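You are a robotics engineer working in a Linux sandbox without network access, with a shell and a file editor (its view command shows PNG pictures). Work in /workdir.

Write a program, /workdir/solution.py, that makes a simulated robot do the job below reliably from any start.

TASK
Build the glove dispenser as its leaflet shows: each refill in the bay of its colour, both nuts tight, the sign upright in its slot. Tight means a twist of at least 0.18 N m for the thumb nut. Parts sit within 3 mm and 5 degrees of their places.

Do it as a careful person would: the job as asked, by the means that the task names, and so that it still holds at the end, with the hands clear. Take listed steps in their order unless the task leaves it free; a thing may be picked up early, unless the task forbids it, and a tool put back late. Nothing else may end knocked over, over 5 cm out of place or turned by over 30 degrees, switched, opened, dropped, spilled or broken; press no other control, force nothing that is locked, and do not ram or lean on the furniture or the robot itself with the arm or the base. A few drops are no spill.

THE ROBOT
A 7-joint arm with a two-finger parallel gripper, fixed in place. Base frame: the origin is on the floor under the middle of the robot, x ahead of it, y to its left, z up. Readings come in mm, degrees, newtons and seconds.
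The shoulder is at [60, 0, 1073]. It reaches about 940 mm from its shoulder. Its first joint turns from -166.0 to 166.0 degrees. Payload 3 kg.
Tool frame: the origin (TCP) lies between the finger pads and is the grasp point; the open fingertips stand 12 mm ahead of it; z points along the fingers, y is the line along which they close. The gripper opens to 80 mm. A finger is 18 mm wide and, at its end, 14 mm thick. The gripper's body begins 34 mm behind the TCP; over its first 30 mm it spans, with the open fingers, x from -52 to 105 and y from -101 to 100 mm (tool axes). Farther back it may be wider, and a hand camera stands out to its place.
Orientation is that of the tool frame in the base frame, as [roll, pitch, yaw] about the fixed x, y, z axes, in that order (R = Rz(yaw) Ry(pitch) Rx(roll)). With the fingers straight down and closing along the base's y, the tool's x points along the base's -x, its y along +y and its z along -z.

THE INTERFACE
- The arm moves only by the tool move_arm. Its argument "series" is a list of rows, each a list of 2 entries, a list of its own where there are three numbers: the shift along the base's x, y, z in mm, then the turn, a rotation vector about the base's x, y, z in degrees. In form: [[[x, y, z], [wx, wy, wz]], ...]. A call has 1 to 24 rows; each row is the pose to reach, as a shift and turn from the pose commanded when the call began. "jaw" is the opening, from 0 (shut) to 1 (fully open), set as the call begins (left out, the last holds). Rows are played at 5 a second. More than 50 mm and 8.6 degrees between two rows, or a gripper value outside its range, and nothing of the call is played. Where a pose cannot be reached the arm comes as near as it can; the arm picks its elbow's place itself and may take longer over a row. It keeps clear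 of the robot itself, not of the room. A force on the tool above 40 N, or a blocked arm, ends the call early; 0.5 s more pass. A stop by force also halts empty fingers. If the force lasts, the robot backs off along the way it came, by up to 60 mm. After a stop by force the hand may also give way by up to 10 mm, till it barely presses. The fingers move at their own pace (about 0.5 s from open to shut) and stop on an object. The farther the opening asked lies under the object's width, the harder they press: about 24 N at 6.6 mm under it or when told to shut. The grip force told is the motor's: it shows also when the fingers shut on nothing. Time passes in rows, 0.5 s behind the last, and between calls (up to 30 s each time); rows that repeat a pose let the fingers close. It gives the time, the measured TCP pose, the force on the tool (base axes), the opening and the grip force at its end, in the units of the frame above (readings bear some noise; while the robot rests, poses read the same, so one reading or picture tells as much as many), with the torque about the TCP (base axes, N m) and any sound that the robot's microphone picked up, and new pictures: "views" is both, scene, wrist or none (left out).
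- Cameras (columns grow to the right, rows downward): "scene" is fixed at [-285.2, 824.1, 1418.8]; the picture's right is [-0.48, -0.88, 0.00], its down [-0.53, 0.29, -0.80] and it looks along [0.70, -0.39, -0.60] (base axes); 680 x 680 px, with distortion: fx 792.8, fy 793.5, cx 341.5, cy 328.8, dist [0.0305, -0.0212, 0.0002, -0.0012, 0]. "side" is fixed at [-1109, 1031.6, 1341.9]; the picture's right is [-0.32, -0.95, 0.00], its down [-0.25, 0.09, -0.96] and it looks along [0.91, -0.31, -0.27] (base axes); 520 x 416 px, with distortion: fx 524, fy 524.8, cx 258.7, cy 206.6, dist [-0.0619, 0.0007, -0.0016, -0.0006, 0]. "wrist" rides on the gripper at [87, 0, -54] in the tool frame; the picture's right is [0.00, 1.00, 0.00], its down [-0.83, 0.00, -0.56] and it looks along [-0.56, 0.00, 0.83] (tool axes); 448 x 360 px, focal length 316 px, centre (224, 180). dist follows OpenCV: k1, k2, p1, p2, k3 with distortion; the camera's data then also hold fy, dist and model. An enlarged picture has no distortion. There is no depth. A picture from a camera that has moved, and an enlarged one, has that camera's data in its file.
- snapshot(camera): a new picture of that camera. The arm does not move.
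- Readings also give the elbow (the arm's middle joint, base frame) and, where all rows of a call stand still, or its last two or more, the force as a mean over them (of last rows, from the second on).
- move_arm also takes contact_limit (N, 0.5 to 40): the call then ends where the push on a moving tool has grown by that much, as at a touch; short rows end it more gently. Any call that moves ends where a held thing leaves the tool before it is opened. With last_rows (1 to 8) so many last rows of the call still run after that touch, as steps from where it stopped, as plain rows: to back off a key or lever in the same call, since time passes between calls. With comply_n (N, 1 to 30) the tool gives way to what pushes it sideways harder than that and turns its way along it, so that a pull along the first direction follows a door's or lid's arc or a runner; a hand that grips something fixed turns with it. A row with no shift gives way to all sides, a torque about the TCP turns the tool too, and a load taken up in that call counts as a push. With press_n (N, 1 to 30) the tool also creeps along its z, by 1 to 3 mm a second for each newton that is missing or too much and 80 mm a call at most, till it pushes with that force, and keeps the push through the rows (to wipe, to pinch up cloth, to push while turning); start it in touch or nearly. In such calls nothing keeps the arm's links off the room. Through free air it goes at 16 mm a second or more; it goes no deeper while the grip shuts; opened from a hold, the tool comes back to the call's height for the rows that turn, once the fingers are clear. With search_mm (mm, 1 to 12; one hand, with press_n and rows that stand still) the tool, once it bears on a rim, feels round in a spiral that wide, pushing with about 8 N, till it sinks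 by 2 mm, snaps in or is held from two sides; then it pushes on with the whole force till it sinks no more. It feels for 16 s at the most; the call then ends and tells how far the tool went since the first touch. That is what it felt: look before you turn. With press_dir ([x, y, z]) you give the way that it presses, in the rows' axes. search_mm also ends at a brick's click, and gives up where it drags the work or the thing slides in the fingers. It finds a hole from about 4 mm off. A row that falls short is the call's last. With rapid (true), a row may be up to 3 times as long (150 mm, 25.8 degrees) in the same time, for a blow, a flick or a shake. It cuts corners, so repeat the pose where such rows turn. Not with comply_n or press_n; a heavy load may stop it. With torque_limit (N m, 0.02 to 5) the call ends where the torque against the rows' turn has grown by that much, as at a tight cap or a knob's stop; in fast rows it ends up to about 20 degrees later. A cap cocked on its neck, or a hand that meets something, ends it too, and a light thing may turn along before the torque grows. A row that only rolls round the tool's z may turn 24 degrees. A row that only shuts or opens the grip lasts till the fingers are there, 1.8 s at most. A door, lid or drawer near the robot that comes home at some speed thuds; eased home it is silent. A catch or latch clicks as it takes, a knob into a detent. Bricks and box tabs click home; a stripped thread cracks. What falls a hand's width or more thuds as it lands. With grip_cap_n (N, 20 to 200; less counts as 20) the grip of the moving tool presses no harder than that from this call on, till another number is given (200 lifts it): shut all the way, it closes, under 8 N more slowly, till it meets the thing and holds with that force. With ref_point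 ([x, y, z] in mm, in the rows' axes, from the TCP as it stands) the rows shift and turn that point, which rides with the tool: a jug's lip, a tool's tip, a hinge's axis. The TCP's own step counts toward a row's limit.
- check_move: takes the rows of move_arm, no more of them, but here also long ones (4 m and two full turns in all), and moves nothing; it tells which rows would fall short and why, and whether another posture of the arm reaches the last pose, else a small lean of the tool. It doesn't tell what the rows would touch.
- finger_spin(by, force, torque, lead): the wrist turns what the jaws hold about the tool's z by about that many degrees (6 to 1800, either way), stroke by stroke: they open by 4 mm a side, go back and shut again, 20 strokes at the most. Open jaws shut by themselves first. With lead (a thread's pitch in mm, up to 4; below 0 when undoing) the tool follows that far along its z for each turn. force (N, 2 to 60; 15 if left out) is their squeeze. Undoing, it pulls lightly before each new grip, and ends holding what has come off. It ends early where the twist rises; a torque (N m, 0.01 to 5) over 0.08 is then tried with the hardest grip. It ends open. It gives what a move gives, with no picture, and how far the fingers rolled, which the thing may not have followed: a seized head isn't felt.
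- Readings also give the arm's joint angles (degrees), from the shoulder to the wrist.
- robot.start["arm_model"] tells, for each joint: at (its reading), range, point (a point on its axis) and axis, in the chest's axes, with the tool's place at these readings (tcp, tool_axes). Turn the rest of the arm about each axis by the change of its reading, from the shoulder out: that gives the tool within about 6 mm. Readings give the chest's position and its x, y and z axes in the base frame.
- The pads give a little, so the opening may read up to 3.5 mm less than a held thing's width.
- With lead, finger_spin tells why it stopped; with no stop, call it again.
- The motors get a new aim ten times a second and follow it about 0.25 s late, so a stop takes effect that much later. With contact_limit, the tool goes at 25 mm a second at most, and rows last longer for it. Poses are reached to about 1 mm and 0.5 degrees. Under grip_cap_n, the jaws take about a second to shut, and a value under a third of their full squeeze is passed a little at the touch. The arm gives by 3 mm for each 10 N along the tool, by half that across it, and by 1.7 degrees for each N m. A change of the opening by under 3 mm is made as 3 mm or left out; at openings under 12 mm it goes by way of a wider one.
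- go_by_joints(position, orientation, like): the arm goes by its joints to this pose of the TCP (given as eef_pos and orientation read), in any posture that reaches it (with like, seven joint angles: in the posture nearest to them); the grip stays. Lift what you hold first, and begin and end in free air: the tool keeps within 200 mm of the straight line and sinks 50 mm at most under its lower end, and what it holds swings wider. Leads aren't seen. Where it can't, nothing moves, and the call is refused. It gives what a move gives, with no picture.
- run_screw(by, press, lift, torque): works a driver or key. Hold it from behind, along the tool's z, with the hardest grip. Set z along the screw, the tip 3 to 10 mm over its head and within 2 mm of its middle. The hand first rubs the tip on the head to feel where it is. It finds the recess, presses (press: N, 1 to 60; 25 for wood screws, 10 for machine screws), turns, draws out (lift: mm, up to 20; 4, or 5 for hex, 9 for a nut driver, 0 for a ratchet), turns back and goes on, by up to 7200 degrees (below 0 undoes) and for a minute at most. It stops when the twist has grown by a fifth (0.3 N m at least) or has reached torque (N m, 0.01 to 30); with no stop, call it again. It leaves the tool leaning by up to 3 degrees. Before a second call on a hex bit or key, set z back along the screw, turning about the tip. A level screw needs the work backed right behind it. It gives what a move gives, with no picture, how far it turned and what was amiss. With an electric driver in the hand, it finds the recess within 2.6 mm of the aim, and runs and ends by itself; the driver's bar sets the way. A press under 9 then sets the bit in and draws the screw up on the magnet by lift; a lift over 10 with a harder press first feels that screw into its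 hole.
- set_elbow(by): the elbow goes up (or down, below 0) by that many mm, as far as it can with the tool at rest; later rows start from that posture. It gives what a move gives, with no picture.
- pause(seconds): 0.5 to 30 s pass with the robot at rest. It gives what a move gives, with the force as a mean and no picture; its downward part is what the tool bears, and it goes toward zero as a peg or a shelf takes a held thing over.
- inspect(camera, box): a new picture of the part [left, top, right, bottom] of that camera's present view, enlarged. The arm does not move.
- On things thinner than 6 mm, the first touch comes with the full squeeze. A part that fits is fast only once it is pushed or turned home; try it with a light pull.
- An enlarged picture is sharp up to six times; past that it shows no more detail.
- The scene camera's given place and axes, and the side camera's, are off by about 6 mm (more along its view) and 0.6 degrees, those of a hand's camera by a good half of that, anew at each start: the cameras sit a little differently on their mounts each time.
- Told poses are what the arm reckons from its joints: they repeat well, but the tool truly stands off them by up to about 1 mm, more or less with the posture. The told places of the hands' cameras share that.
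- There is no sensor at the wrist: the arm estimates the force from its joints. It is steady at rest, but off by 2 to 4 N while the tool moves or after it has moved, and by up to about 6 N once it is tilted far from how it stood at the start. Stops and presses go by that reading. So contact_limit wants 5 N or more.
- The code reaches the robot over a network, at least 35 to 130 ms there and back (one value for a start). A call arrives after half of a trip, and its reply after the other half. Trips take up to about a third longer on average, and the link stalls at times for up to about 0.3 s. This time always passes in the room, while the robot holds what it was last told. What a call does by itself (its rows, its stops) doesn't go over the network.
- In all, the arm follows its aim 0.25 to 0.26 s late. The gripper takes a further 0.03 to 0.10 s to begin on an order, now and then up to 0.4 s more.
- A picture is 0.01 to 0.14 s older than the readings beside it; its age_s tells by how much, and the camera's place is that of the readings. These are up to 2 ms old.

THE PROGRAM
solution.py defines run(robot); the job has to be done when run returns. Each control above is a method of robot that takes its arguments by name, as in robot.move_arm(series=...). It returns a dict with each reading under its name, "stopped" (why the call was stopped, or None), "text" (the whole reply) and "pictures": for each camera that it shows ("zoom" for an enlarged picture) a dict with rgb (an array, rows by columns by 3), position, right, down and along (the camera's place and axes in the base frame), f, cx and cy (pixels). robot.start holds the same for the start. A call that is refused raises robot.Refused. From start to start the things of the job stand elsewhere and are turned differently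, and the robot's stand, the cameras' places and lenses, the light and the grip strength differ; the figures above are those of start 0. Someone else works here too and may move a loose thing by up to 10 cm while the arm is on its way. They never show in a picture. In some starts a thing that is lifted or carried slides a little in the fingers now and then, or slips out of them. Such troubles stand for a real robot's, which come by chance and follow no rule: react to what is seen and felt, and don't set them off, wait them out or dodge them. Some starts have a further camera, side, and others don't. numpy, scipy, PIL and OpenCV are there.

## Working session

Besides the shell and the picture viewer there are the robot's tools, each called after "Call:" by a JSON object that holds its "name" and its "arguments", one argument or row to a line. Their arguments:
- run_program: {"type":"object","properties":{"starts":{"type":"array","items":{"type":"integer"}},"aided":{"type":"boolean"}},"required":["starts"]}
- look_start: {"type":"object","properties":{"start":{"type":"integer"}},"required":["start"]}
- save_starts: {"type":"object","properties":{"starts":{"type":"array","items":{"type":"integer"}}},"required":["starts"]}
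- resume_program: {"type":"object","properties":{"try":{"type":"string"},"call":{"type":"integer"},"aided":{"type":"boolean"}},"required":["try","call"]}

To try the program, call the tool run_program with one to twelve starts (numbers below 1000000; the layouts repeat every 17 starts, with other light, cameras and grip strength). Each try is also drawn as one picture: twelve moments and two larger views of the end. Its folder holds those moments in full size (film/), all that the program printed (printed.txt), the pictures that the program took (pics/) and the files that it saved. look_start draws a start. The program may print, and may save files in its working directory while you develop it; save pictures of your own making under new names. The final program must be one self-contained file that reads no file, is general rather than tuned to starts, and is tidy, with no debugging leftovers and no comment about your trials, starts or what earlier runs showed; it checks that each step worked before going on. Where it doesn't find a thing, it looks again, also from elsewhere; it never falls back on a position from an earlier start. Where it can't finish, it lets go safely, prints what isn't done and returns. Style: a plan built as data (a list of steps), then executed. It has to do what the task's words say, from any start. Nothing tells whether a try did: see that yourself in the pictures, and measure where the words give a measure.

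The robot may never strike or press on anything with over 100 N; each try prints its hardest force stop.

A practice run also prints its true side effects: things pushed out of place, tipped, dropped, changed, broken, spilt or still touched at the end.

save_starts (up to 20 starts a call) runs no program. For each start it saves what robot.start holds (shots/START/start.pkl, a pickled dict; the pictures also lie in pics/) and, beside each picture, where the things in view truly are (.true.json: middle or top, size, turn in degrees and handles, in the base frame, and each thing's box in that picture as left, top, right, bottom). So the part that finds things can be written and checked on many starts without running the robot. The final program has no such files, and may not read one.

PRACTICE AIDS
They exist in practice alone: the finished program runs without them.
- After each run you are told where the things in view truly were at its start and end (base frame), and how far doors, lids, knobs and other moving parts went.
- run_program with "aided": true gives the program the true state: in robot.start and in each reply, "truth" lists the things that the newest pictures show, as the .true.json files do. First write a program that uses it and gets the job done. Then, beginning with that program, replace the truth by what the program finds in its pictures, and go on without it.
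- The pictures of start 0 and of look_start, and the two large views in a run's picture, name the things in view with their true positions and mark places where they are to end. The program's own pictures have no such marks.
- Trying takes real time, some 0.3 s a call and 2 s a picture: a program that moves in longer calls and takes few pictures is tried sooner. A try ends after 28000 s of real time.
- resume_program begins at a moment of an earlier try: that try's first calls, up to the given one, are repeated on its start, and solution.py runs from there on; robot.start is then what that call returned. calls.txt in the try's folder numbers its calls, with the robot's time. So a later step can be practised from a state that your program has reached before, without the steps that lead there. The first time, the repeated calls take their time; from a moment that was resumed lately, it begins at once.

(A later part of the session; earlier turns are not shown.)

```bash
cd /workdir && ls dev dev/src && wc -l dev/src/* && cp -r dev/src dev/src_026 && cat dev/src/a_geometry.py dev/src/b_shapes.py
```

```text
dev:
build.py
cal009.pkl
dbg.py
draw.py
e_step.py
ed.py
ex1.py
ex2.py
ex_lib.py
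hist.py
lay.py
lg.sh
meas.py
meas2.py
meas3.py
mock1.py
mont.py
names.py
off.py
ov.sh
probe.py
rect.py
sg1.py
sg2.py
slides.py
sol.py
src
src_022
src_024
src_025
stat.py
t1.py
tq1.py
tq2.py
v1.py
v2.py
v3.py
v4.py
v5.py
v6.py
v7.py
v8.py
v9.py

dev/src:
a_geometry.py
b_shapes.py
c_vision.py
d_arm.py
e_kit.py
f_bench.py
g_build.py
h_plan.py
  114 dev/src/a_geometry.py
  210 dev/src/b_shapes.py
  315 dev/src/c_vision.py
  151 dev/src/d_arm.py
   70 dev/src/e_kit.py
  293 dev/src/f_bench.py
  441 dev/src/g_build.py
   58 dev/src/h_plan.py
 1652 total
"""Build the glove dispenser: cheeks, refills, keeper bar, thumb nuts, sign.

Lengths are in mm and angles in degrees. A pose is a 4 x 4 matrix in the robot's base frame.
Things are found by fitting their edge models to pictures, chiefly those of the hand camera.
"""
import contextlib
import itertools
from dataclasses import dataclass, field

import cv2
import numpy as np
from scipy.optimize import least_squares
from scipy.spatial.transform import Rotation

X, Y, Z = np.eye(3)


class Trouble(Exception):
    """One attempt at a step has failed; the step may be tried again."""


class BadGrip(Trouble):
    """The part in the fingers has to be put down and taken anew."""


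class BaseMoved(Trouble):
    """The base has to be looked for anew."""


# ---------------------------------------------------------------- geometry

def first(entry):
    return entry[0]


def shift(x=0.0, y=0.0, z=0.0):
    pose = np.eye(4)
    pose[:3, 3] = x, y, z
    return pose


def turn(axis, angle):
    pose = np.eye(4)
    pose[:3, :3] = Rotation.from_rotvec(np.asarray(axis, float) * angle, degrees=True).as_matrix()
    return pose


def from_twist(twist):
    """The pose of a shift and a rotation vector, given as six numbers."""
    return shift(*twist[:3]) @ turn(twist[3:], 1.0)


def to_twist(pose):
    return np.r_[pose[:3, 3], Rotation.from_matrix(pose[:3, :3]).as_rotvec(degrees=True)]


def inverse(pose):
    result = np.eye(4)
    result[:3, :3] = pose[:3, :3].T
    result[:3, 3] = -pose[:3, :3].T @ pose[:3, 3]
    return result


def carry(pose, points):
    return np.asarray(points, float) @ pose[:3, :3].T + pose[:3, 3]


def unit(vectors):
    return vectors / (np.linalg.norm(vectors, axis=-1, keepdims=True) + 1e-12)


def wrap(angle):
    return (angle + 180.0) % 360.0 - 180.0


def bearing(vector):
    return float(np.degrees(np.arctan2(vector[1], vector[0])))


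def difference(pose, goal):
    """Shift and turn, in base axes, that take a pose to a goal."""
    return np.r_[goal[:3, 3] - pose[:3, 3], to_twist(goal @ inverse(pose))[3:]]


def apart(pose, other):
    """Distance and angle between two poses."""
    step = difference(pose, other)
    return float(np.linalg.norm(step[:3])), float(np.linalg.norm(step[3:]))


def raised(pose, height):
    return shift(z=height) @ pose


def at_height(pose, height):
    return raised(pose, height - pose[2, 3])


def level(pose):
    return shift(*pose[:3, 3]) @ turn(Z, bearing(pose[:3, 0]))


DOWN = turn(X, 180)


def hand_pose(position, heading, pitch=0.0):
    """Fingers down, the camera's side towards the heading; a positive pitch lowers the camera."""
    return shift(*position) @ turn(Z, heading) @ DOWN @ turn(Y, -pitch)


def heading_of(tool):
    return bearing(np.cross(Z, tool[:3, 1]))


# ---------------------------------------------------------------- models of the kit and of the hand

OPENING = 80.0
FINGER_TIP = 12.0                       # how far the fingertips stand ahead of the TCP
PLATE = np.array([120.0, 87.0, 5.0])    # half sizes; the base's origin is the middle of the plate's top
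PLATE_HEIGHT = 12.0
BAY_PITCH = 60.0
LABEL_Y = -75.0
STUD_X, STUD_Y, STUD_TOP = 109.0, 44.0, 97.0
SLOT_Y, SLOT_TOP = 74.5, 16.0
TRAY_FLOOR = 4.0
REFILL_COLOURS = ("blue", "green", "orange")
NONE = np.zeros(3)


class Shape:
    """Edges, colour spots and solid boxes of a thing, in its own frame."""

    def __init__(self, half=NONE, step=2.5):
        self.half = np.array(half, float)
        self.step = step
        self.curves = []
        self.posts = []     # upright cylinders (x, y, radius, bottom, top), seen by their outline
        self.spots = []     # (point, face normal, colour)
        self.solids = []    # (pose, half sizes)
        self._samples = None

    def curve(self, points, tangents, face, other, dark=NONE, rim=False):
        """An edge between two faces. dark points to its darker side; a rim shows only as an outline."""
        columns = [np.broadcast_to(c, points.shape) for c in (points, unit(tangents), face, other, dark)]
        self.curves.append(np.column_stack(columns + [np.full((len(points), 2), (rim, len(self.curves)))]))

    def line(self, start, end, face, other, dark=NONE, rim=False):
        start, end = np.array(start, float), np.array(end, float)
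        count = max(4, int(np.linalg.norm(end - start) / self.step))
        self.curve(np.linspace(start, end, count + 2)[1:-1], end - start, face, other, dark, rim)

    def ring(self, middle, radii, up, slopes=(0, 0), dark=0):
        """A level ellipse between two sloping faces; dark is 1 for a darker inside and -1 for a lighter one."""
        for quarter in range(4):
            angles = (quarter - 0.5 + (np.arange(7) + 0.5) / 7) * np.pi / 2
            out = np.column_stack([np.cos(angles), np.sin(angles), np.zeros(7)])
            scale = np.r_[np.broadcast_to(radii, 2), 0]
            faces = [up * np.cos(slope) + out * np.sin(slope) for slope in np.radians(slopes)]
            self.curve(middle + out * scale, np.cross(Z, out) * scale, *faces, -dark * out)

    def sides(self, middle, half_x, half_y):
        """The sides of a level rectangle, as start, end and outward direction."""
        for out, along in ((X * half_x, Y * half_y), (Y * half_y, X * half_x)):
            for sign in (1, -1):
                yield middle + sign * out - along, middle + sign * out + along, unit(sign * out)

    def block(self, middle, half, outline=True):
        self.solids.append((shift(*middle), np.array(half, float)))
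        if not outline:
            return
        for up in (Z, -Z):
            for start, end, out in self.sides(middle + up * half[2], half[0], half[1]):
                self.line(start, end, up, out)
        for a, b in itertools.product((1, -1), repeat=2):
            self.line(middle + half * [a, b, -1], middle + half * [a, b, 1], a * X, b * Y)

    def fence(self, middle, inner, outer, height):
        """A black wall round a rectangle on the plate."""
        for start, end, out in self.sides(middle, *outer):
            self.line(start, end, out, out, dark=Z)
            self.line(start + Z * height, end + Z * height, Z, out, dark=-Z - out, rim=True)
        for start, end, out in self.sides(middle, *inner):
            self.line(start, end, -out, -out, dark=Z)
            self.line(start + Z * height, end + Z * height, Z, -out, dark=out - Z, rim=True)
            thick = (np.r_[outer, 0] - np.r_[inner, 0]) * abs(out) / 2
            self.block((start + end + Z * height) / 2 + thick * out,
                       np.r_[outer, 0] * (1 - abs(out)) + thick + Z * height / 2, outline=False)

    def paint(self, colour, face, xs, ys, zs):
        self.spots += [(np.array(point, float), face, colour) for point in itertools.product(xs, ys, zs)]

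    def add(self, other, pose):
        """Take in the edges and solids of another shape that stands upright at a pose."""
        for rows in other.curves:
            directions = (rows[:, 3:15].reshape(-1, 4, 3) @ pose[:3, :3].T).transpose(1, 0, 2)
            self.curve(carry(pose, rows[:, :3]), *directions, rim=rows[0, 15])
        self.solids += [(pose @ place, half) for place, half in other.solids]

    def samples(self):
        if self._samples is None:
            self._samples = np.vstack(self.curves)
        return self._samples

    def edges_from(self, eye):
        """Points, tangents, dark sides and curve numbers of the edges that face an eye, and what must be in view
        for each to show: the point itself or, for a rim, the bit of the plate behind it."""
        rows = self.samples()
        sight = unit(eye - rows[:, :3])
        face, other, rim = (rows[:, 6:9] * sight).sum(1), (rows[:, 9:12] * sight).sum(1), rows[:, 15] > 0
        behind = rows[:, :3] - sight * (rim * rows[:, 2] / np.maximum(sight[:, 2], 0.05))[:, None]
        outlined = (face > 0) & (other <= 0.02) & np.all(abs(behind[:, :2]) < self.half[:2], axis=1)
        found = [np.column_stack([rows[:, :6], rows[:, 12:15], behind, rows[:, 16]])[
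            np.where(rim, outlined, np.maximum(face, other) > 0.02)]]
        for number, (x, y, radius, bottom, top) in enumerate(self.posts):
            towards = (eye - [x, y, 0]) * [1, 1, 0]
            sine = radius / max(np.linalg.norm(towards), 1e-6)
            for side in (0, 1) if sine < 0.5 else ():
                out = unit(towards) * sine + np.cross(Z, unit(towards)) * np.sqrt(1 - sine ** 2) * (2 * side - 1)
                line = np.linspace([x, y, bottom], [x, y, top], max(5, int((top - bottom) / self.step))) + out * radius
                found.append([np.r_[point, Z, NONE, point, len(self.curves) + 2 * number + side] for point in line])
        found = np.vstack(found)
        return found[:, :3], found[:, 3:6], found[:, 6:9], found[:, 12].astype(int), found[:, 9:12]


def base_shape(colours):
    shape = Shape(PLATE, step=4.0)
    shape.block(-Z * PLATE[2], PLATE, outline=False)
    for start, end, out in shape.sides(NONE, PLATE[0] - 0.2, PLATE[1] - 0.2):
        shape.line(start, end, Z, out)
    for x, colour in zip((-BAY_PITCH, 0, BAY_PITCH), colours):
        shape.fence(X * x, (21, 59), (24.5, 62.5), 9.6)
        for start, end, _ in shape.sides(np.array([x, LABEL_Y, 0.8]), 20.1, 9.55):
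            shape.line(start, end, Z, Z)
        shape.paint(colour, Z, (x - 15, x + 15), (LABEL_Y - 5, LABEL_Y, LABEL_Y + 5), (0.8,))
    shape.fence(Y * SLOT_Y, (75.5, 2.25), (79.6, 6.25), SLOT_TOP - 1.6)
    for x in (-STUD_X, STUD_X):
        shape.posts += [(x, STUD_Y, 3.0, 4, 78), (x, STUD_Y, 3.0, 85, 94), (x, -STUD_Y, 3.0, 2, 10)]
        shape.ring(np.array([x, STUD_Y, STUD_TOP]), 2.0, Z)
        shape.block([x, STUD_Y, STUD_TOP / 2], [2.1, 2.1, STUD_TOP / 2], outline=False)
    return shape


def drilled_shape(half, hole_y, colour):
    shape = Shape(half)
    shape.block(NONE, shape.half)
    for sign in (1, -1):
        for y in (hole_y, -hole_y):
            shape.ring(np.array([0, y, sign * half[2]]), 3.8, sign * Z, dark=1)
        shape.paint(colour, sign * Z, (-half[0] / 2, half[0] / 2), np.linspace(-0.8, 0.8, 7) * hole_y, (sign * half[2],))
        shape.paint(colour, sign * X, (sign * half[0],), np.linspace(-0.8, 0.8, 4) * half[1], (-half[2] / 2, half[2] / 2))
        shape.paint(colour, sign * Y, (0,), (sign * half[1],), (-half[2] / 2, 0, half[2] / 2))
    return shape


def refill_shape(colour):
    shape = Shape((20, 58, 36))
    shape.block(NONE, shape.half)
    shape.ring(Z * 36.0, (13.8, 28.1), Z, dark=-1)
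    shape.paint(colour, Z, (-14, 0, 14), (-52, -38, 38, 52), (36,))
    shape.paint("white", Z, (-8, 8), (-10, 0, 10), (36,))
    shape.paint(colour, -Z, (-14, 0, 14), (-52, -20, 20, 52), (-36,))
    for sign in (1, -1):
        shape.paint(colour, sign * X, (sign * 20,), (-54, 54), (-5, 10, 25))
        shape.paint(colour, sign * X, (sign * 20,), (-30, 0, 30), (32,))
        shape.paint(colour, sign * Y, (-17, 17), (sign * 58,), (-30, 0, 30))
    return shape


def nut_shape():
    shape = Shape((13, 13, 7.5))
    shape.block(Z * 1.9, np.array([9, 9, 5.6]), outline=False)
    shape.posts.append((0, 0, 13.2, -2, 6))
    for up, height in ((Z, 7.5), (-Z, -3.75)):
        shape.ring(Z * height - up * 0.6, 13.0, up, (45, 90))
        shape.ring(Z * height, 12.4, up, (0, 45))
        shape.ring(up * 7.5, 3.37, up, dark=1)
        shape.paint("black", up, (-6, 6), (-6, 0, 6), (height,))
    return shape


def sign_shape():
    shape = Shape((2, 75, 67.5))
    shape.block(NONE, shape.half, outline=False)
    shape.paint("white", Z, (0,), np.linspace(-70, 70, 8), (67.5,))
    for start, end, out in shape.sides(Z * 67.5, 2, 75):
        shape.line(start, end, Z, out, dark=out)
    for face in (X, -X):
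        shape.line(face * 2 + [0, -75, 27], face * 2 + [0, 75, 27], face, face, dark=Z)
        shape.paint("teal", face, (2 * face[0],), (-70, -64, -58, 58, 64, 70), (38, 47, 56))
        for end in (Y, -Y):
            corner = face * 2 + end * 75 - Z * 67.5
            shape.line(corner, corner + Z * 135, face, end)
            shape.line(corner, corner - end * 12, face, -Z)
    for end in (Y, -Y):
        shape.line(end * 75 - Z * 67.5 - X * 2, end * 75 - Z * 67.5 + X * 2, end, -Z)
    return shape


def finger_shape(gap):
    """The borders between the black pads and the white fingers, in the tool's frame."""
    shape = Shape(step=1.0)
    for side in (1, -1):
        corner = np.array([8.75, side * (gap / 2 + 9.0), -5.5])
        shape.line(corner + Z, corner + Z * 14, X, X, dark=-side * Y)
        shape.line(corner - side * Y * 1.5, corner - side * Y * 7.5, X, X)
    return shape


def finger_boxes(gap):
    sections = ((-9, FINGER_TIP, 9, 14.5), (-16, -9, 10, 19), (-23, -16, 10.5, 23.5), (-37, -23, 10.5, 26.5))
    return [(shift(0, side * (gap + thick) / 2, (back + front) / 2), np.array([wide, thick / 2, (front - back) / 2]))
            for back, front, wide, thick in sections for side in (1, -1)]


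def body_boxes():
    """The gripper's body, the cameras and the wrist, as boxes in the tool's frame."""
    spans = (((-21, 21), (-102, 102), (-130, -35)), ((-53, -21), (-18, 18), (-85, -43)),
             ((72, 106), (-15, 15), (-80, -34)), ((21, 80), (-8, 8), (-105, -66)),
             ((-26, 26), (-90, 90), (-165, -110)))
    boxes = [(shift(*np.mean(span, 1)), np.ptp(span, axis=1) / 2) for span in spans]
    wrist = [(turn(Z, angle) @ shift(z=-180), np.array([44.0, 18.0, 70.0])) for angle in (0, 45, 90, 135)]
    return boxes + wrist
```

```bash
cd /workdir && cat dev/src/c_vision.py
```

```text
# ---------------------------------------------------------------- pictures

HUES = {"orange": (25, 22), "green": (140, 28), "teal": (182, 24), "blue": (222, 24)}


class Picture:
    """An undistorted picture, with its camera's pose and the boxes of the fingers in it."""

    def __init__(self, data, mount=np.eye(4), fingers=()):
        self.told = shift(*data["position"])
        self.told[:3, :3] = Rotation.from_matrix(np.array([data["right"], data["down"], data["along"]]).T).as_matrix()
        self.camera = self.told @ mount
        self.focus, self.middle = data["f"], np.array([data["cx"], data["cy"]]) - 0.5
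        self.size = np.array(data["rgb"].shape[1::-1])
        self.fingers = list(fingers)
        self.image = cv2.GaussianBlur(data["rgb"].astype(np.float32), (0, 0), 0.7)
        self.grain = max(0.5, float(np.median(np.abs(self.image[1:] - self.image[:-1]))))
        self._colours = {}

    @property
    def eye(self):
        return self.camera[:3, 3]

    def project(self, points):
        """Pixels and depths of points."""
        local = carry(inverse(self.camera), points)
        depth = np.maximum(local[..., 2], 1e-3)
        return self.middle + self.focus * local[..., :2] / depth[..., None], depth

    def ray(self, pixel):
        return self.camera[:3, :3] @ np.r_[(pixel - self.middle) / self.focus, 1]

    def shows(self, points, boxes=()):
        """Which points lie within the picture and behind none of the boxes or fingers."""
        pixels, depth = self.project(points)
        free = (depth > 10) & np.all((pixels > 3) & (pixels < self.size - 4), axis=1)
        for pose, half in list(boxes) + self.fingers:
            back = inverse(pose)
            start = carry(back, points)
            way = unit(carry(back, self.eye) - start) + 1e-9
            low, high = (0.1 - half - start) / way, (half - 0.1 - start) / way
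            leave = np.maximum(low, high).min(1)
            free &= (leave < np.minimum(low, high).max(1)) | (leave < 0.5)
        return free

    def read(self, layer, pixels):
        pixels = np.atleast_2d(pixels).astype(np.float32)
        pixels = pixels[None] if pixels.ndim == 2 else pixels
        return cv2.remap(layer, pixels, None, cv2.INTER_LINEAR, borderMode=cv2.BORDER_REPLICATE)

    def colour(self, name):
        """How well each pixel has the named colour, from 0 to 1."""
        if not self._colours:
            soft = cv2.GaussianBlur(self.image, (0, 0), 0.8) + 3
            tint = (soft / soft.mean(2, keepdims=True))[::4, ::4].reshape(-1, 3)
            greyish = tint[np.ptp(tint, axis=1) < 0.3]
            cast = np.median(greyish, 0) if len(greyish) > 0.08 * len(tint) else np.ones(3)
            hue, purity, value = cv2.split(cv2.cvtColor((soft / cast).astype(np.float32), cv2.COLOR_RGB2HSV))
            usual = np.median(value)
            for colour, (middle, spread) in HUES.items():
                least = 0.62 if colour == "orange" else 0.3
                akin = ramp(abs(wrap(hue - middle)), spread + 6, spread - 6)
                self._colours[colour] = akin * ramp(purity, least, least + 0.12)
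            self._colours["grey"] = ramp(purity, 0.36, 0.22)
            self._colours["white"] = self._colours["grey"] * ramp(value, min(0.7 * usual, 35), min(1.5 * usual, 70))
            self._colours["black"] = ramp(purity, 0.42, 0.27) * ramp(value, 2.2 * usual, 1.5 * usual)
        return self._colours[name]


def ramp(values, low, high):
    return np.clip((values - low) / (high - low), 0, 1).astype(np.float32)


def boxes_of(shape, pose):
    return [(pose @ place, half) for place, half in shape.solids]


# ---------------------------------------------------------------- fitting a shape to pictures

RADII = (4, 2.5, 1.5, 0.9, 0.6)     # how far round its edges a shape's image is sought, pass by pass


@dataclass
class Fit:
    pose: np.ndarray
    support: float = 0.0        # share of the visible edges that the pictures bear out
    colour: float = 0.0         # share of the visible spots that have the right colour
    seen: float = 0.0           # share of the edges facing the camera that are in view
    information: np.ndarray = field(default_factory=lambda: np.eye(6) * 1e-6)

    @property
    def score(self):
        return self.support + 0.5 * self.colour


class Matches:
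    """For the visible edge points of a posed shape, the nearest strong edge in a picture."""

    def __init__(self, picture, shape, pose, boxes, radius, doubt=np.eye(6) * 9):
        local, tangents, dark, curves, probes = shape.edges_from(carry(inverse(pose), picture.eye))
        points = carry(pose, local)
        pixels, depth = picture.project(points)
        along = picture.project(carry(pose, local + tangents * 0.1))[0] - pixels
        stretch = np.linalg.norm(along, axis=1) * 10
        keep = picture.shows(carry(pose, probes), list(boxes) + boxes_of(shape, pose))
        keep &= stretch * depth > 0.15 * picture.focus
        self.picture, self.seen = picture, keep.mean() if len(keep) else 0.0
        self.local, self.count = local[keep], int(keep.sum())
        if not self.count:
            return
        pixels, along, curves = pixels[keep], unit(along[keep]), curves[keep]
        self.normal = along[:, ::-1] * [-1, 1]
        self.scale = picture.focus / depth[keep]
        darker = np.sign(((picture.project(carry(pose, local + dark * 0.1))[0][keep] - pixels) * self.normal).sum(1))
        possible = 2.5 * np.linalg.norm(self.sensitivity(pose)[1] @ doubt, axis=1) + 0.3 * self.scale
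        self.window = np.clip(np.minimum(radius * self.scale, possible), 1.6, 60)
        offset, strength = self.search(pixels, along, darker)
        self.target = pixels + offset[:, None] * self.normal
        self.firmness = ramp(strength, 1.5 * picture.grain, 5 * picture.grain)
        self.share = np.minimum(1, 4 / np.bincount(curves)[curves])
        self.length = np.sqrt(self.share) * np.minimum(1, stretch[keep] / self.scale)
        self.near = abs(offset) < np.maximum(0.9, 0.5 * self.scale)

    def search(self, pixels, along, darker):
        steps = np.arange(-np.ceil(self.window.max()) - 1, np.ceil(self.window.max()) + 1.1, 0.5)
        line = pixels[:, None] + steps[None, :, None] * self.normal[:, None]
        profile = sum(self.picture.read(self.picture.image, line + k * along[:, None]) for k in (-1.3, 0, 1.3)) / 3
        slope = profile[:, 2:] - profile[:, :-2]
        strength = np.where(darker[:, None] * slope.sum(2) > 0, 0, np.sqrt((slope ** 2).mean(2)))
        before, here, after = strength[:, :-2], strength[:, 1:-1], strength[:, 2:]
        distance = steps[2:-2] / self.window[:, None]
        peaks = (here >= before) & (here > after) & (abs(distance) <= 1)
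        best = np.arange(len(pixels)), np.argmax(peaks * np.sqrt(here) * np.exp(-0.5 * distance ** 2), axis=1)
        bend = np.minimum(before[best] - 2 * here[best] + after[best], -1e-6)
        offset = steps[2:-2][best[1]] + np.clip(0.25 * (before[best] - after[best]) / bend, -0.5, 0.5)
        return offset, here[best] * peaks[best]

    def sensitivity(self, pose):
        """The points' pixels, and how they move across their edges with a shift and a turn of the thing."""
        points = carry(pose, self.local)
        pixels, depth = self.picture.project(points)
        inward = -((pixels - self.picture.middle) * self.normal).sum(1)
        gradient = np.column_stack([self.normal * self.picture.focus, inward]) / depth[:, None]
        gradient = gradient @ self.picture.camera[:3, :3].T
        return pixels, np.hstack([gradient, np.cross(points - pose[:3, 3], gradient) * np.pi / 180])

    def equations(self, pose):
        """Weighted Jacobian and residuals."""
        pixels, jacobian = self.sensitivity(pose)
        residual = ((pixels - self.target) * self.normal).sum(1)
        robust = 1 / (1 + (residual / (0.3 * self.window)) ** 2) ** 2
        weight = np.sqrt(robust * self.firmness * self.share) / np.hypot(0.45, 0.15 * self.scale)
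        return jacobian * weight[:, None], residual * weight


def colour_agreement(picture, shape, pose, boxes):
    points = carry(pose, np.reshape([spot[0] for spot in shape.spots], (-1, 3)))
    faces = np.reshape([spot[1] for spot in shape.spots], (-1, 3)) @ pose[:3, :3].T
    names = np.array([spot[2] for spot in shape.spots])
    shown = picture.shows(points, list(boxes) + boxes_of(shape, pose))
    shown &= (unit(picture.eye - points) * faces).sum(1) > 0.2
    votes = [picture.read(picture.colour(name), picture.project(points[shown & (names == name)])[0]).mean()
             for name in set(names[shown])]
    return float(np.mean(votes)) if votes else 0.5


def fit_shape(pictures, shape, guess, slack, boxes=(), radii=RADII, axes=np.eye(3)):
    """Refine a pose. slack is how far it may leave the guess, in shifts and turns along the axes."""
    pose = guess.copy()
    prior = np.kron(np.eye(2), axes.T) / np.array(slack, float)[:, None]
    for radius in radii:
        matches = [m for m in (Matches(p, shape, pose, boxes, radius, np.linalg.inv(prior)) for p in pictures) if m.count]
        if sum(m.count for m in matches) < 12:
            return Fit(guess)
        for _ in range(3):
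            rows = [m.equations(pose) for m in matches] + [(prior, prior @ difference(guess, pose))]
            jacobian, residual = np.vstack([r[0] for r in rows]), np.concatenate([r[1] for r in rows])
            information = jacobian.T @ jacobian
            step = -np.linalg.solve(information, jacobian.T @ residual)
            position = pose[:3, 3] + step[:3]
            pose = turn(step[3:], 1.0) @ pose
            pose[:3, 3] = position
    support = sum((m.length * m.near * m.firmness).sum() for m in matches) / sum(m.length.sum() for m in matches)
    return Fit(pose, float(support), colour_agreement(pictures[0], shape, pose, boxes),
               max(m.seen for m in matches), information)


def best_fit(pictures, shape, guesses, slack, boxes, enough, radii=RADII, axes=np.eye(3)):
    """The best fit from several guesses, the first being the likeliest; ends at one that is borne out well enough."""
    best = fit_shape(pictures, shape, guesses[0], slack, boxes, [radius for radius in radii if radius <= 1.5], axes)
    for guess in guesses:
        fit = fit_shape(pictures, shape, guess, slack, boxes, radii, axes)
        if fit.support > best.support + (0.02 if apart(fit.pose, best.pose)[0] > 1 else -0.02):
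            best = fit
        if best.support > enough:
            break
    return best


def near(pose, step):
    """A pose and its neighbours on the table."""
    return [pose @ shift(x, y) for x, y in itertools.product((0, step, -step), repeat=2)]


# ---------------------------------------------------------------- searching a picture

def colour_patches(picture, colour, bridge):
    """Middles and areas of a colour's patches on a level plane 1 mm under the eye; small gaps are bridged."""
    mask = (picture.colour(colour) > 0.4).astype(np.uint8)
    count, groups = cv2.connectedComponents(cv2.dilate(mask, np.ones((bridge, bridge))))
    for number in range(1, count):
        hull = cv2.convexHull(cv2.findNonZero(mask * (groups == number)))[:, 0]
        rays = np.array([picture.ray(pixel) for pixel in hull])
        if cv2.contourArea(hull) > 15 and rays[:, 2].max() < -0.1:
            moments = cv2.moments((rays[:, :2] / -rays[:, 2:] * 1000).astype(np.float32))
            yield colour, np.array([moments["m10"], moments["m01"]]) / moments["m00"] / 1000, moments["m00"] / 1e6


def label_rows(picture):
    """Guesses of the base's pose and of its bays' colours, from three coloured labels in a row."""
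    guesses = []
    for bridge in (31, 21, 13, 7, 3):
        for trio in itertools.product(*(colour_patches(picture, colour, bridge) for colour in REFILL_COLOURS)):
            for left, middle, right in itertools.permutations(trio):
                drop = 2 * BAY_PITCH / max(np.linalg.norm(right[1] - left[1]), 1e-6)
                if (drop < 1500 and np.linalg.norm(left[1] + right[1] - 2 * middle[1]) * drop < 16
                        and all(150 < patch[2] * drop ** 2 < 1200 for patch in trio)):
                    row = picture.eye + np.r_[(left[1] + middle[1] + right[1]) / 3, -1] * drop
                    pose = shift(*row) @ turn(Z, bearing(right[1] - left[1])) @ shift(0, -LABEL_Y, -0.8)
                    if all(apart(pose, other)[0] > 5 for other, _ in guesses):
                        guesses.append((pose, (left[0], middle[0], right[0])))
    return guesses


class TopView:
    """A picture laid flat on level planes over a square of the table, as layers of edges and colours."""

    def __init__(self, picture, middle, half, cell):
        self.picture, self.cell = picture, cell
        steps = np.arange(-half, half + cell, cell)
        self.grid = np.dstack(np.meshgrid(middle[0] + steps, middle[1] + steps))
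        self.layers = {}

    def layer(self, height, name):
        if (height, name) not in self.layers:
            pixels, depth = self.picture.project(np.dstack([self.grid, np.full(self.grid.shape[:2], height)]))
            inside = ((depth > 10) & np.all((pixels > 1) & (pixels < self.picture.size - 2), axis=2)).astype(np.float32)
            pixels = np.clip(pixels, -1, 2000)
            if name == "edges":
                blur = max(0.3, 0.45 * self.cell * self.picture.focus / max(self.picture.eye[2] - height, 50))
                flat = np.sqrt(self.picture.read(cv2.GaussianBlur(self.picture.image, (0, 0), blur), pixels))
                gx, gy = cv2.Sobel(flat, -1, 1, 0), cv2.Sobel(flat, -1, 0, 1)
                power = (gx ** 2 + gy ** 2).mean(2) + 4.0
                layers = [(gx ** 2 - gy ** 2).mean(2) / power, 2 * (gx * gy).mean(2) / power,
                          gx.mean(2) / np.sqrt(power), gy.mean(2) / np.sqrt(power)]
            else:
                layers = [self.picture.read(self.picture.colour(name), pixels)]
            self.layers[height, name] = [layer * inside for layer in layers]
        return self.layers[height, name]

    def scores(self, terms, angle, margin):
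        """The sum of the terms with the thing turned by an angle, for each place of its origin."""
        spin = turn(Z, angle)
        size = len(self.grid) - 2 * margin
        total = np.zeros((size, size), np.float32)
        for point, name, normal, signed, weight in terms:
            column, row = np.rint(carry(spin, point)[:2] / self.cell).astype(int) + margin
            nx, ny = spin[:2, :2] @ normal[:2]
            gains = (1,) if name != "edges" else (0, 0, nx, ny) if signed else (nx * nx - ny * ny, 2 * nx * ny)
            for gain, layer in zip(gains, self.layer(round(point[2]), name)):
                if gain:
                    total += layer[row:row + size, column:column + size] * np.float32(gain * weight)
        return total


def search_terms(shape, rest, cell):
    """What shows from above of a thing at rest: (point, layer, edge normal, whether signed, weight)."""
    rows, up = shape.samples(), rest[2, :3]
    rows = rows[(np.maximum(rows[:, 6:9] @ up, rows[:, 9:12] @ up) > 0.9) & (abs(rows[:, 3:6] @ up) < 0.3)]
    curves = [rows[rows[:, 16] == number] for number in np.unique(rows[:, 16])]
    terms = []
    for curve in curves:
        count = int(np.clip(np.linalg.norm(curve[-1, :3] - curve[0, :3]) / (3 * cell) + 1, 2, 12))
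        for row in curve[((np.arange(count) + 0.5) * len(curve) / count).astype(int)]:
            normal = np.cross(Z, rest[:3, :3] @ row[3:6])
            darker = np.sign(normal @ rest[:3, :3] @ row[12:15])
            terms.append([carry(rest, row[:3]), "edges", normal * (-darker or 1), bool(darker), count ** -0.5])
    total = sum(term[4] for term in terms)
    terms = [term[:4] + [term[4] / total] for term in terms]
    spots = [spot for spot in shape.spots if spot[1] @ up > 0.9 or (spot[2] == "teal" and spot[1] @ up > -0.5)]
    return terms + [[carry(rest, point), colour, NONE, False, 0.8 / len(spots)] for point, _, colour in spots]


def search_picture(picture, shape, rest, middle, reach, period, count):
    """The likeliest poses within reach of the middle, for a thing resting as in the given pose."""
    extent = np.linalg.norm((abs(rest[:3, :3]) @ shape.half)[:2])
    cell = 1.5 if extent < 30 else 2.5
    margin = int(extent / cell) + 2
    view = TopView(picture, middle, reach + margin * cell, cell)
    terms = search_terms(shape, rest, cell)
    angles = np.linspace(0, period, max(1, int(np.radians(period) * extent / (2.2 * cell))), endpoint=False)
    best, best_angle = -np.inf, 0
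    for angle in angles:
        scores = view.scores(terms, angle, margin)
        best, best_angle = np.maximum(best, scores), np.where(scores > best, angle, best_angle)
    poses = []
    for _ in range(count):
        row, column = np.unravel_index(np.argmax(best), best.shape)
        if best[row, column] < 0.55:
            break
        poses.append(shift(*view.grid[row + margin, column + margin]) @ turn(Z, best_angle[row, column]) @ rest)
        cv2.circle(best, (int(column), int(row)), int(14 / cell), 0, -1)
    return poses
```

```bash
cd /workdir && cat dev/src/d_arm.py dev/src/e_kit.py
```

```text
# ---------------------------------------------------------------- the arm

class Arm:
    """Absolute moves, on top of the robot's relative rows."""

    def __init__(self, robot):
        self.robot = robot
        self.note(robot.start)
        model = robot.start["arm_model"]
        shoulder, elbow, wrist = (np.array(model["point"][k]) for k in (1, 3, 5))
        lever = np.array(model["tcp"]) - wrist
        self.shoulder = np.array(robot.start["chest position"]) + shoulder
        self.span = np.linalg.norm(elbow - shoulder) + np.linalg.norm(wrist - elbow)
        self.wrist_back = lever @ np.array(model["tool_axes"])[:, 2]
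        self.wrist_side = np.sqrt(lever @ lever - self.wrist_back ** 2)
        self.roll_range = model["range"][6]

    def note(self, reply):
        self.reply = reply
        self.pose = shift(*reply["eef_pos"])
        self.pose[:3, :3] = Rotation.from_euler("xyz", reply["orientation"], degrees=True).as_matrix()
        self.gap = reply["finger_gap"]
        self.force = np.array(reply["contact_force"])
        self.joints = reply["joint angles"]
        return reply["stopped"]

    def ask(self, control, **arguments):
        try:
            return getattr(self.robot, control)(**arguments)
        except self.robot.Refused as refusal:
            raise Trouble(f"the robot refused: {refusal}") from refusal

    def rest(self):
        """Wait until the arm stands still."""
        for _ in range(6):
            before = self.pose
            self.note(self.ask("pause", seconds=0.5))
            distance, angle = apart(before, self.pose)
            if distance < 0.3 and angle < 0.2:
                return

    def azimuth(self, point):
        return bearing(point - self.shoulder)

    def posture(self, tool):
        """Reach to spare and the last joint's angle for a tool pose, with the elbow up."""
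        arm = carry(inverse(tool), self.shoulder) + Z * self.wrist_back
        spare = self.span - np.hypot(np.hypot(arm[0], arm[1]) - self.wrist_side, arm[2])
        middle = np.mean(self.roll_range)
        return spare, wrap(-bearing(arm) - middle) + middle

    def strain(self, tool):
        """Zero for a pose that is easy to reach, above 10 for one that is out of reach."""
        spare, roll = self.posture(tool)
        margin = min(roll - self.roll_range[0], self.roll_range[1] - roll)
        return (max(0, 1 - spare / 35) ** 2 + max(0, 1 - margin / 45) ** 2) * 3 + 10 * (spare < 3 or margin < 8)

    def path(self, goal, step, swing):
        """Poses along the straight line, rolling the way round that the last joint allows."""
        start = self.pose
        about = heading_of(goal) - heading_of(start)
        roll = self.joints[6] + wrap(self.posture(start)[1] - self.joints[6])
        wanted = wrap(self.azimuth(goal[:3, 3]) - self.azimuth(start[:3, 3])) - self.posture(goal)[1] + roll
        about = wanted + wrap(about - wanted) if abs(wrap(about)) > 20 else wrap(about)
        rest = difference(start, turn(Z, -about) @ goal)[3:]
        travel = goal[:3, 3] - start[:3, 3]
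        count = int(max(1, np.ceil(np.linalg.norm(travel) / step),
                        np.ceil(np.hypot(about, np.linalg.norm(rest)) / swing)))
        poses = []
        for share in np.arange(1, count + 1) / count:
            pose = turn(Z, about * share) @ turn(rest, share) @ start
            pose[:3, 3] = start[:3, 3] + travel * share
            poses.append(pose)
        return poses

    def play(self, steps, **options):
        """Play rows of shifts and turns. Gives the reason of a stop, or None."""
        series = [[np.round(step[:3], 1).tolist(), np.round(step[3:], 1).tolist()] for step in steps]
        return self.note(self.ask("move_arm", series=series, **options))

    def move(self, goal, step=40.0, swing=7.5, **options):
        """Move straight to the goal and make sure of being there."""
        poses, origin = self.path(goal, step, swing), self.pose
        for start in range(0, len(poses), 22):
            stretch = poses[start:start + 22]
            stop = self.play([difference(origin, pose) for pose in stretch + stretch[-1:]], **options)
            origin = stretch[-1]
            distance, angle = apart(self.pose, origin)
            if stop or distance > 8 or angle > 4:
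                raise Trouble(stop or "the arm fell short")

    def settle(self, goal, point):
        """Close in on the goal's orientation, then on the place of the given point, as well as the arm resolves them."""
        held = carry(inverse(goal), point)
        self.creep(lambda: np.r_[NONE, difference(self.pose, goal)[3:]], 0.27)
        self.creep(lambda: np.r_[(point - carry(self.pose, held)) * [1, 1, 0], NONE], 0.45)

    def creep(self, error, enough):
        """The arm answers in steps, so ask for a part of the error at a time and keep the best of the answers."""
        asked, answers = np.zeros(6), []
        for _ in range(6):
            answers.append((np.linalg.norm(error()), asked))
            if answers[-1][0] < enough:
                return
            step = error() * (1.0 if answers[-1][0] > 4 * enough else 0.6)
            asked = asked + step
            self.nudge(step)
        best = min(answers, key=first)
        if best[0] < np.linalg.norm(error()) - 0.2 * enough:
            self.nudge(best[1] - asked)

    def nudge(self, step):
        if stop := self.play([step, step]):
            raise Trouble(stop)

    def slide(self, distance, step, **options):
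        """Go straight up, or down if the distance is below zero. Gives the reason of a stop, or None."""
        count = int(np.clip(np.ceil(abs(distance) / step), 1, 24))
        return self.play([np.r_[Z * distance * (k + 1) / count, NONE] for k in range(count)], **options)

    def unwind(self, room):
        """Roll the hand until its last joint has so much room to turn either way."""
        angle = np.clip(self.joints[6], self.roll_range[0] + room, self.roll_range[1] - room) - self.joints[6]
        if abs(angle) > 3:
            self.move(self.pose @ turn(Z, angle), swing=15)

    def set_jaws(self, gap):
        """A stop by force halts the fingers, so they are then told once more."""
        for _ in range(2):
            if not self.play([np.zeros(6)] * 2, jaw=float(np.clip(gap / OPENING, 0, 1))):
                return


def clearance(boxes, others):
    """The least distance between two sets of boxes, as their widest gap along a face's or two edges' normal."""
    (axes, middle, half), (other_axes, other_middle, other_half) = (
        (np.array([pose[:3, :3].T for pose, _ in group]), np.array([pose[:3, 3] for pose, _ in group]),
         np.array([half for _, half in group])) for group in (boxes, others))
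    between = other_middle[None] - middle[:, None]
    reach = np.linalg.norm(half, axis=1)[:, None] + np.linalg.norm(other_half, axis=1)[None]
    a, b = np.nonzero(np.linalg.norm(between, axis=2) < reach + 30)
    if not len(a):
        return 30.0
    crossed = np.cross(axes[a][:, :, None], other_axes[b][:, None]).reshape(-1, 9, 3)
    normals = unit(np.concatenate([axes[a], other_axes[b], crossed], axis=1))
    gaps = (abs(normals @ between[a, b][..., None]) - abs(normals @ axes[a].transpose(0, 2, 1)) @ half[a][..., None]
            - abs(normals @ other_axes[b].transpose(0, 2, 1)) @ other_half[b][..., None])[..., 0]
    gaps[np.linalg.norm(normals, axis=2) < 0.9] = -np.inf
    return float(min(30.0, gaps.max(1).min()))


# ---------------------------------------------------------------- the kit

THREAD = 6.2    # how far over its seat a nut meets its thread


@dataclass(eq=False)
class Kind:
    name: str
    shape: Shape
    depth: float            # how far under its top the TCP takes it
    offsets: tuple          # where along it the TCP may take it, the best place first
    entry: float            # how far over its seat it first meets the base
    mark: float             # how far from its middle it meets a stud, or the end of its bay or slot
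    leeway: float = 4       # how much wider than it the fingers open to let it go
    leans: tuple = (0,)     # the angles at which it may stand in its seat
    round: bool = False
    drilled: bool = True    # whether it goes over studs, and not between walls

    @property
    def width(self):
        return 2 * self.shape.half[0]

    @property
    def foot(self):
        return -Z * self.shape.half[2]

    def corner(self, grip):
        """The point of its foot that meets the base on the camera's side."""
        return self.foot + Y * self.mark * np.sign(grip[0, 1])


CHEEK = Kind("cheek", drilled_shape((9, 60, 36.5), STUD_Y, "white"), 11, (0, 14, 26, 38, 46, 52), STUD_TOP, STUD_Y)
REFILLS = {colour: Kind(f"{colour} refill", refill_shape(colour), 4.5, (0, 14, 28, 40, 46, 51), 11, 59,
                        drilled=False) for colour in REFILL_COLOURS}
BAR = Kind("keeper bar", drilled_shape((12, 119, 5), STUD_X, "grey"), -4, (42, 50, 58, 66), STUD_TOP - 73, STUD_X)
NUT = Kind("thumb nut", nut_shape(), -2, (0,), STUD_TOP - 83 - THREAD, 0, leeway=12, round=True)
SIGN = Kind("sign", sign_shape(), 13, (14, 26, 38), SLOT_TOP, 75, leeway=20, leans=(0, 3.3, -3.3), drilled=False)
KIT = (CHEEK, CHEEK, *REFILLS.values(), BAR, NUT, NUT, SIGN)


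def places(colours):
    """The kind of part and its seat for each place on a base whose bays have these colours, from the left."""
    found = {"keeper bar": (BAR, shift(0, STUD_Y, 78) @ turn(Z, 90)),
             "sign": (SIGN, shift(0, SLOT_Y, 67.5) @ turn(Z, 90))}
    for side, x in (("left", -STUD_X), ("right", STUD_X)):
        found[f"{side} cheek"] = CHEEK, shift(x, 0, 36.5)
        found[f"{side} thumb nut"] = NUT, shift(x, STUD_Y, 90.5 + THREAD)
    for x, colour in zip((-BAY_PITCH, 0, BAY_PITCH), colours):
        found[f"{colour} refill"] = REFILLS[colour], shift(x, 0, 36)
    return found


@dataclass(eq=False)
class Part:
    kind: Kind
    pose: np.ndarray = None     # where it is, if that is known
    last: np.ndarray = None     # where it was before it was taken or went missing
    grip: np.ndarray = None     # its pose in the tool's frame, while it is held
    seat: np.ndarray = None     # its pose on the base, once it is fitted
    caught: bool = False        # whether it has failed to go in

    def forget(self):
        self.pose, self.last = None, self.last if self.pose is None else self.pose

    def boxes(self):
        if self.kind.round:
            return [(self.pose @ turn(Z, angle), np.array([13, 5.4, 7.5])) for angle in (0, 45, 90, 135)]
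        return boxes_of(self.kind.shape, self.pose)
```

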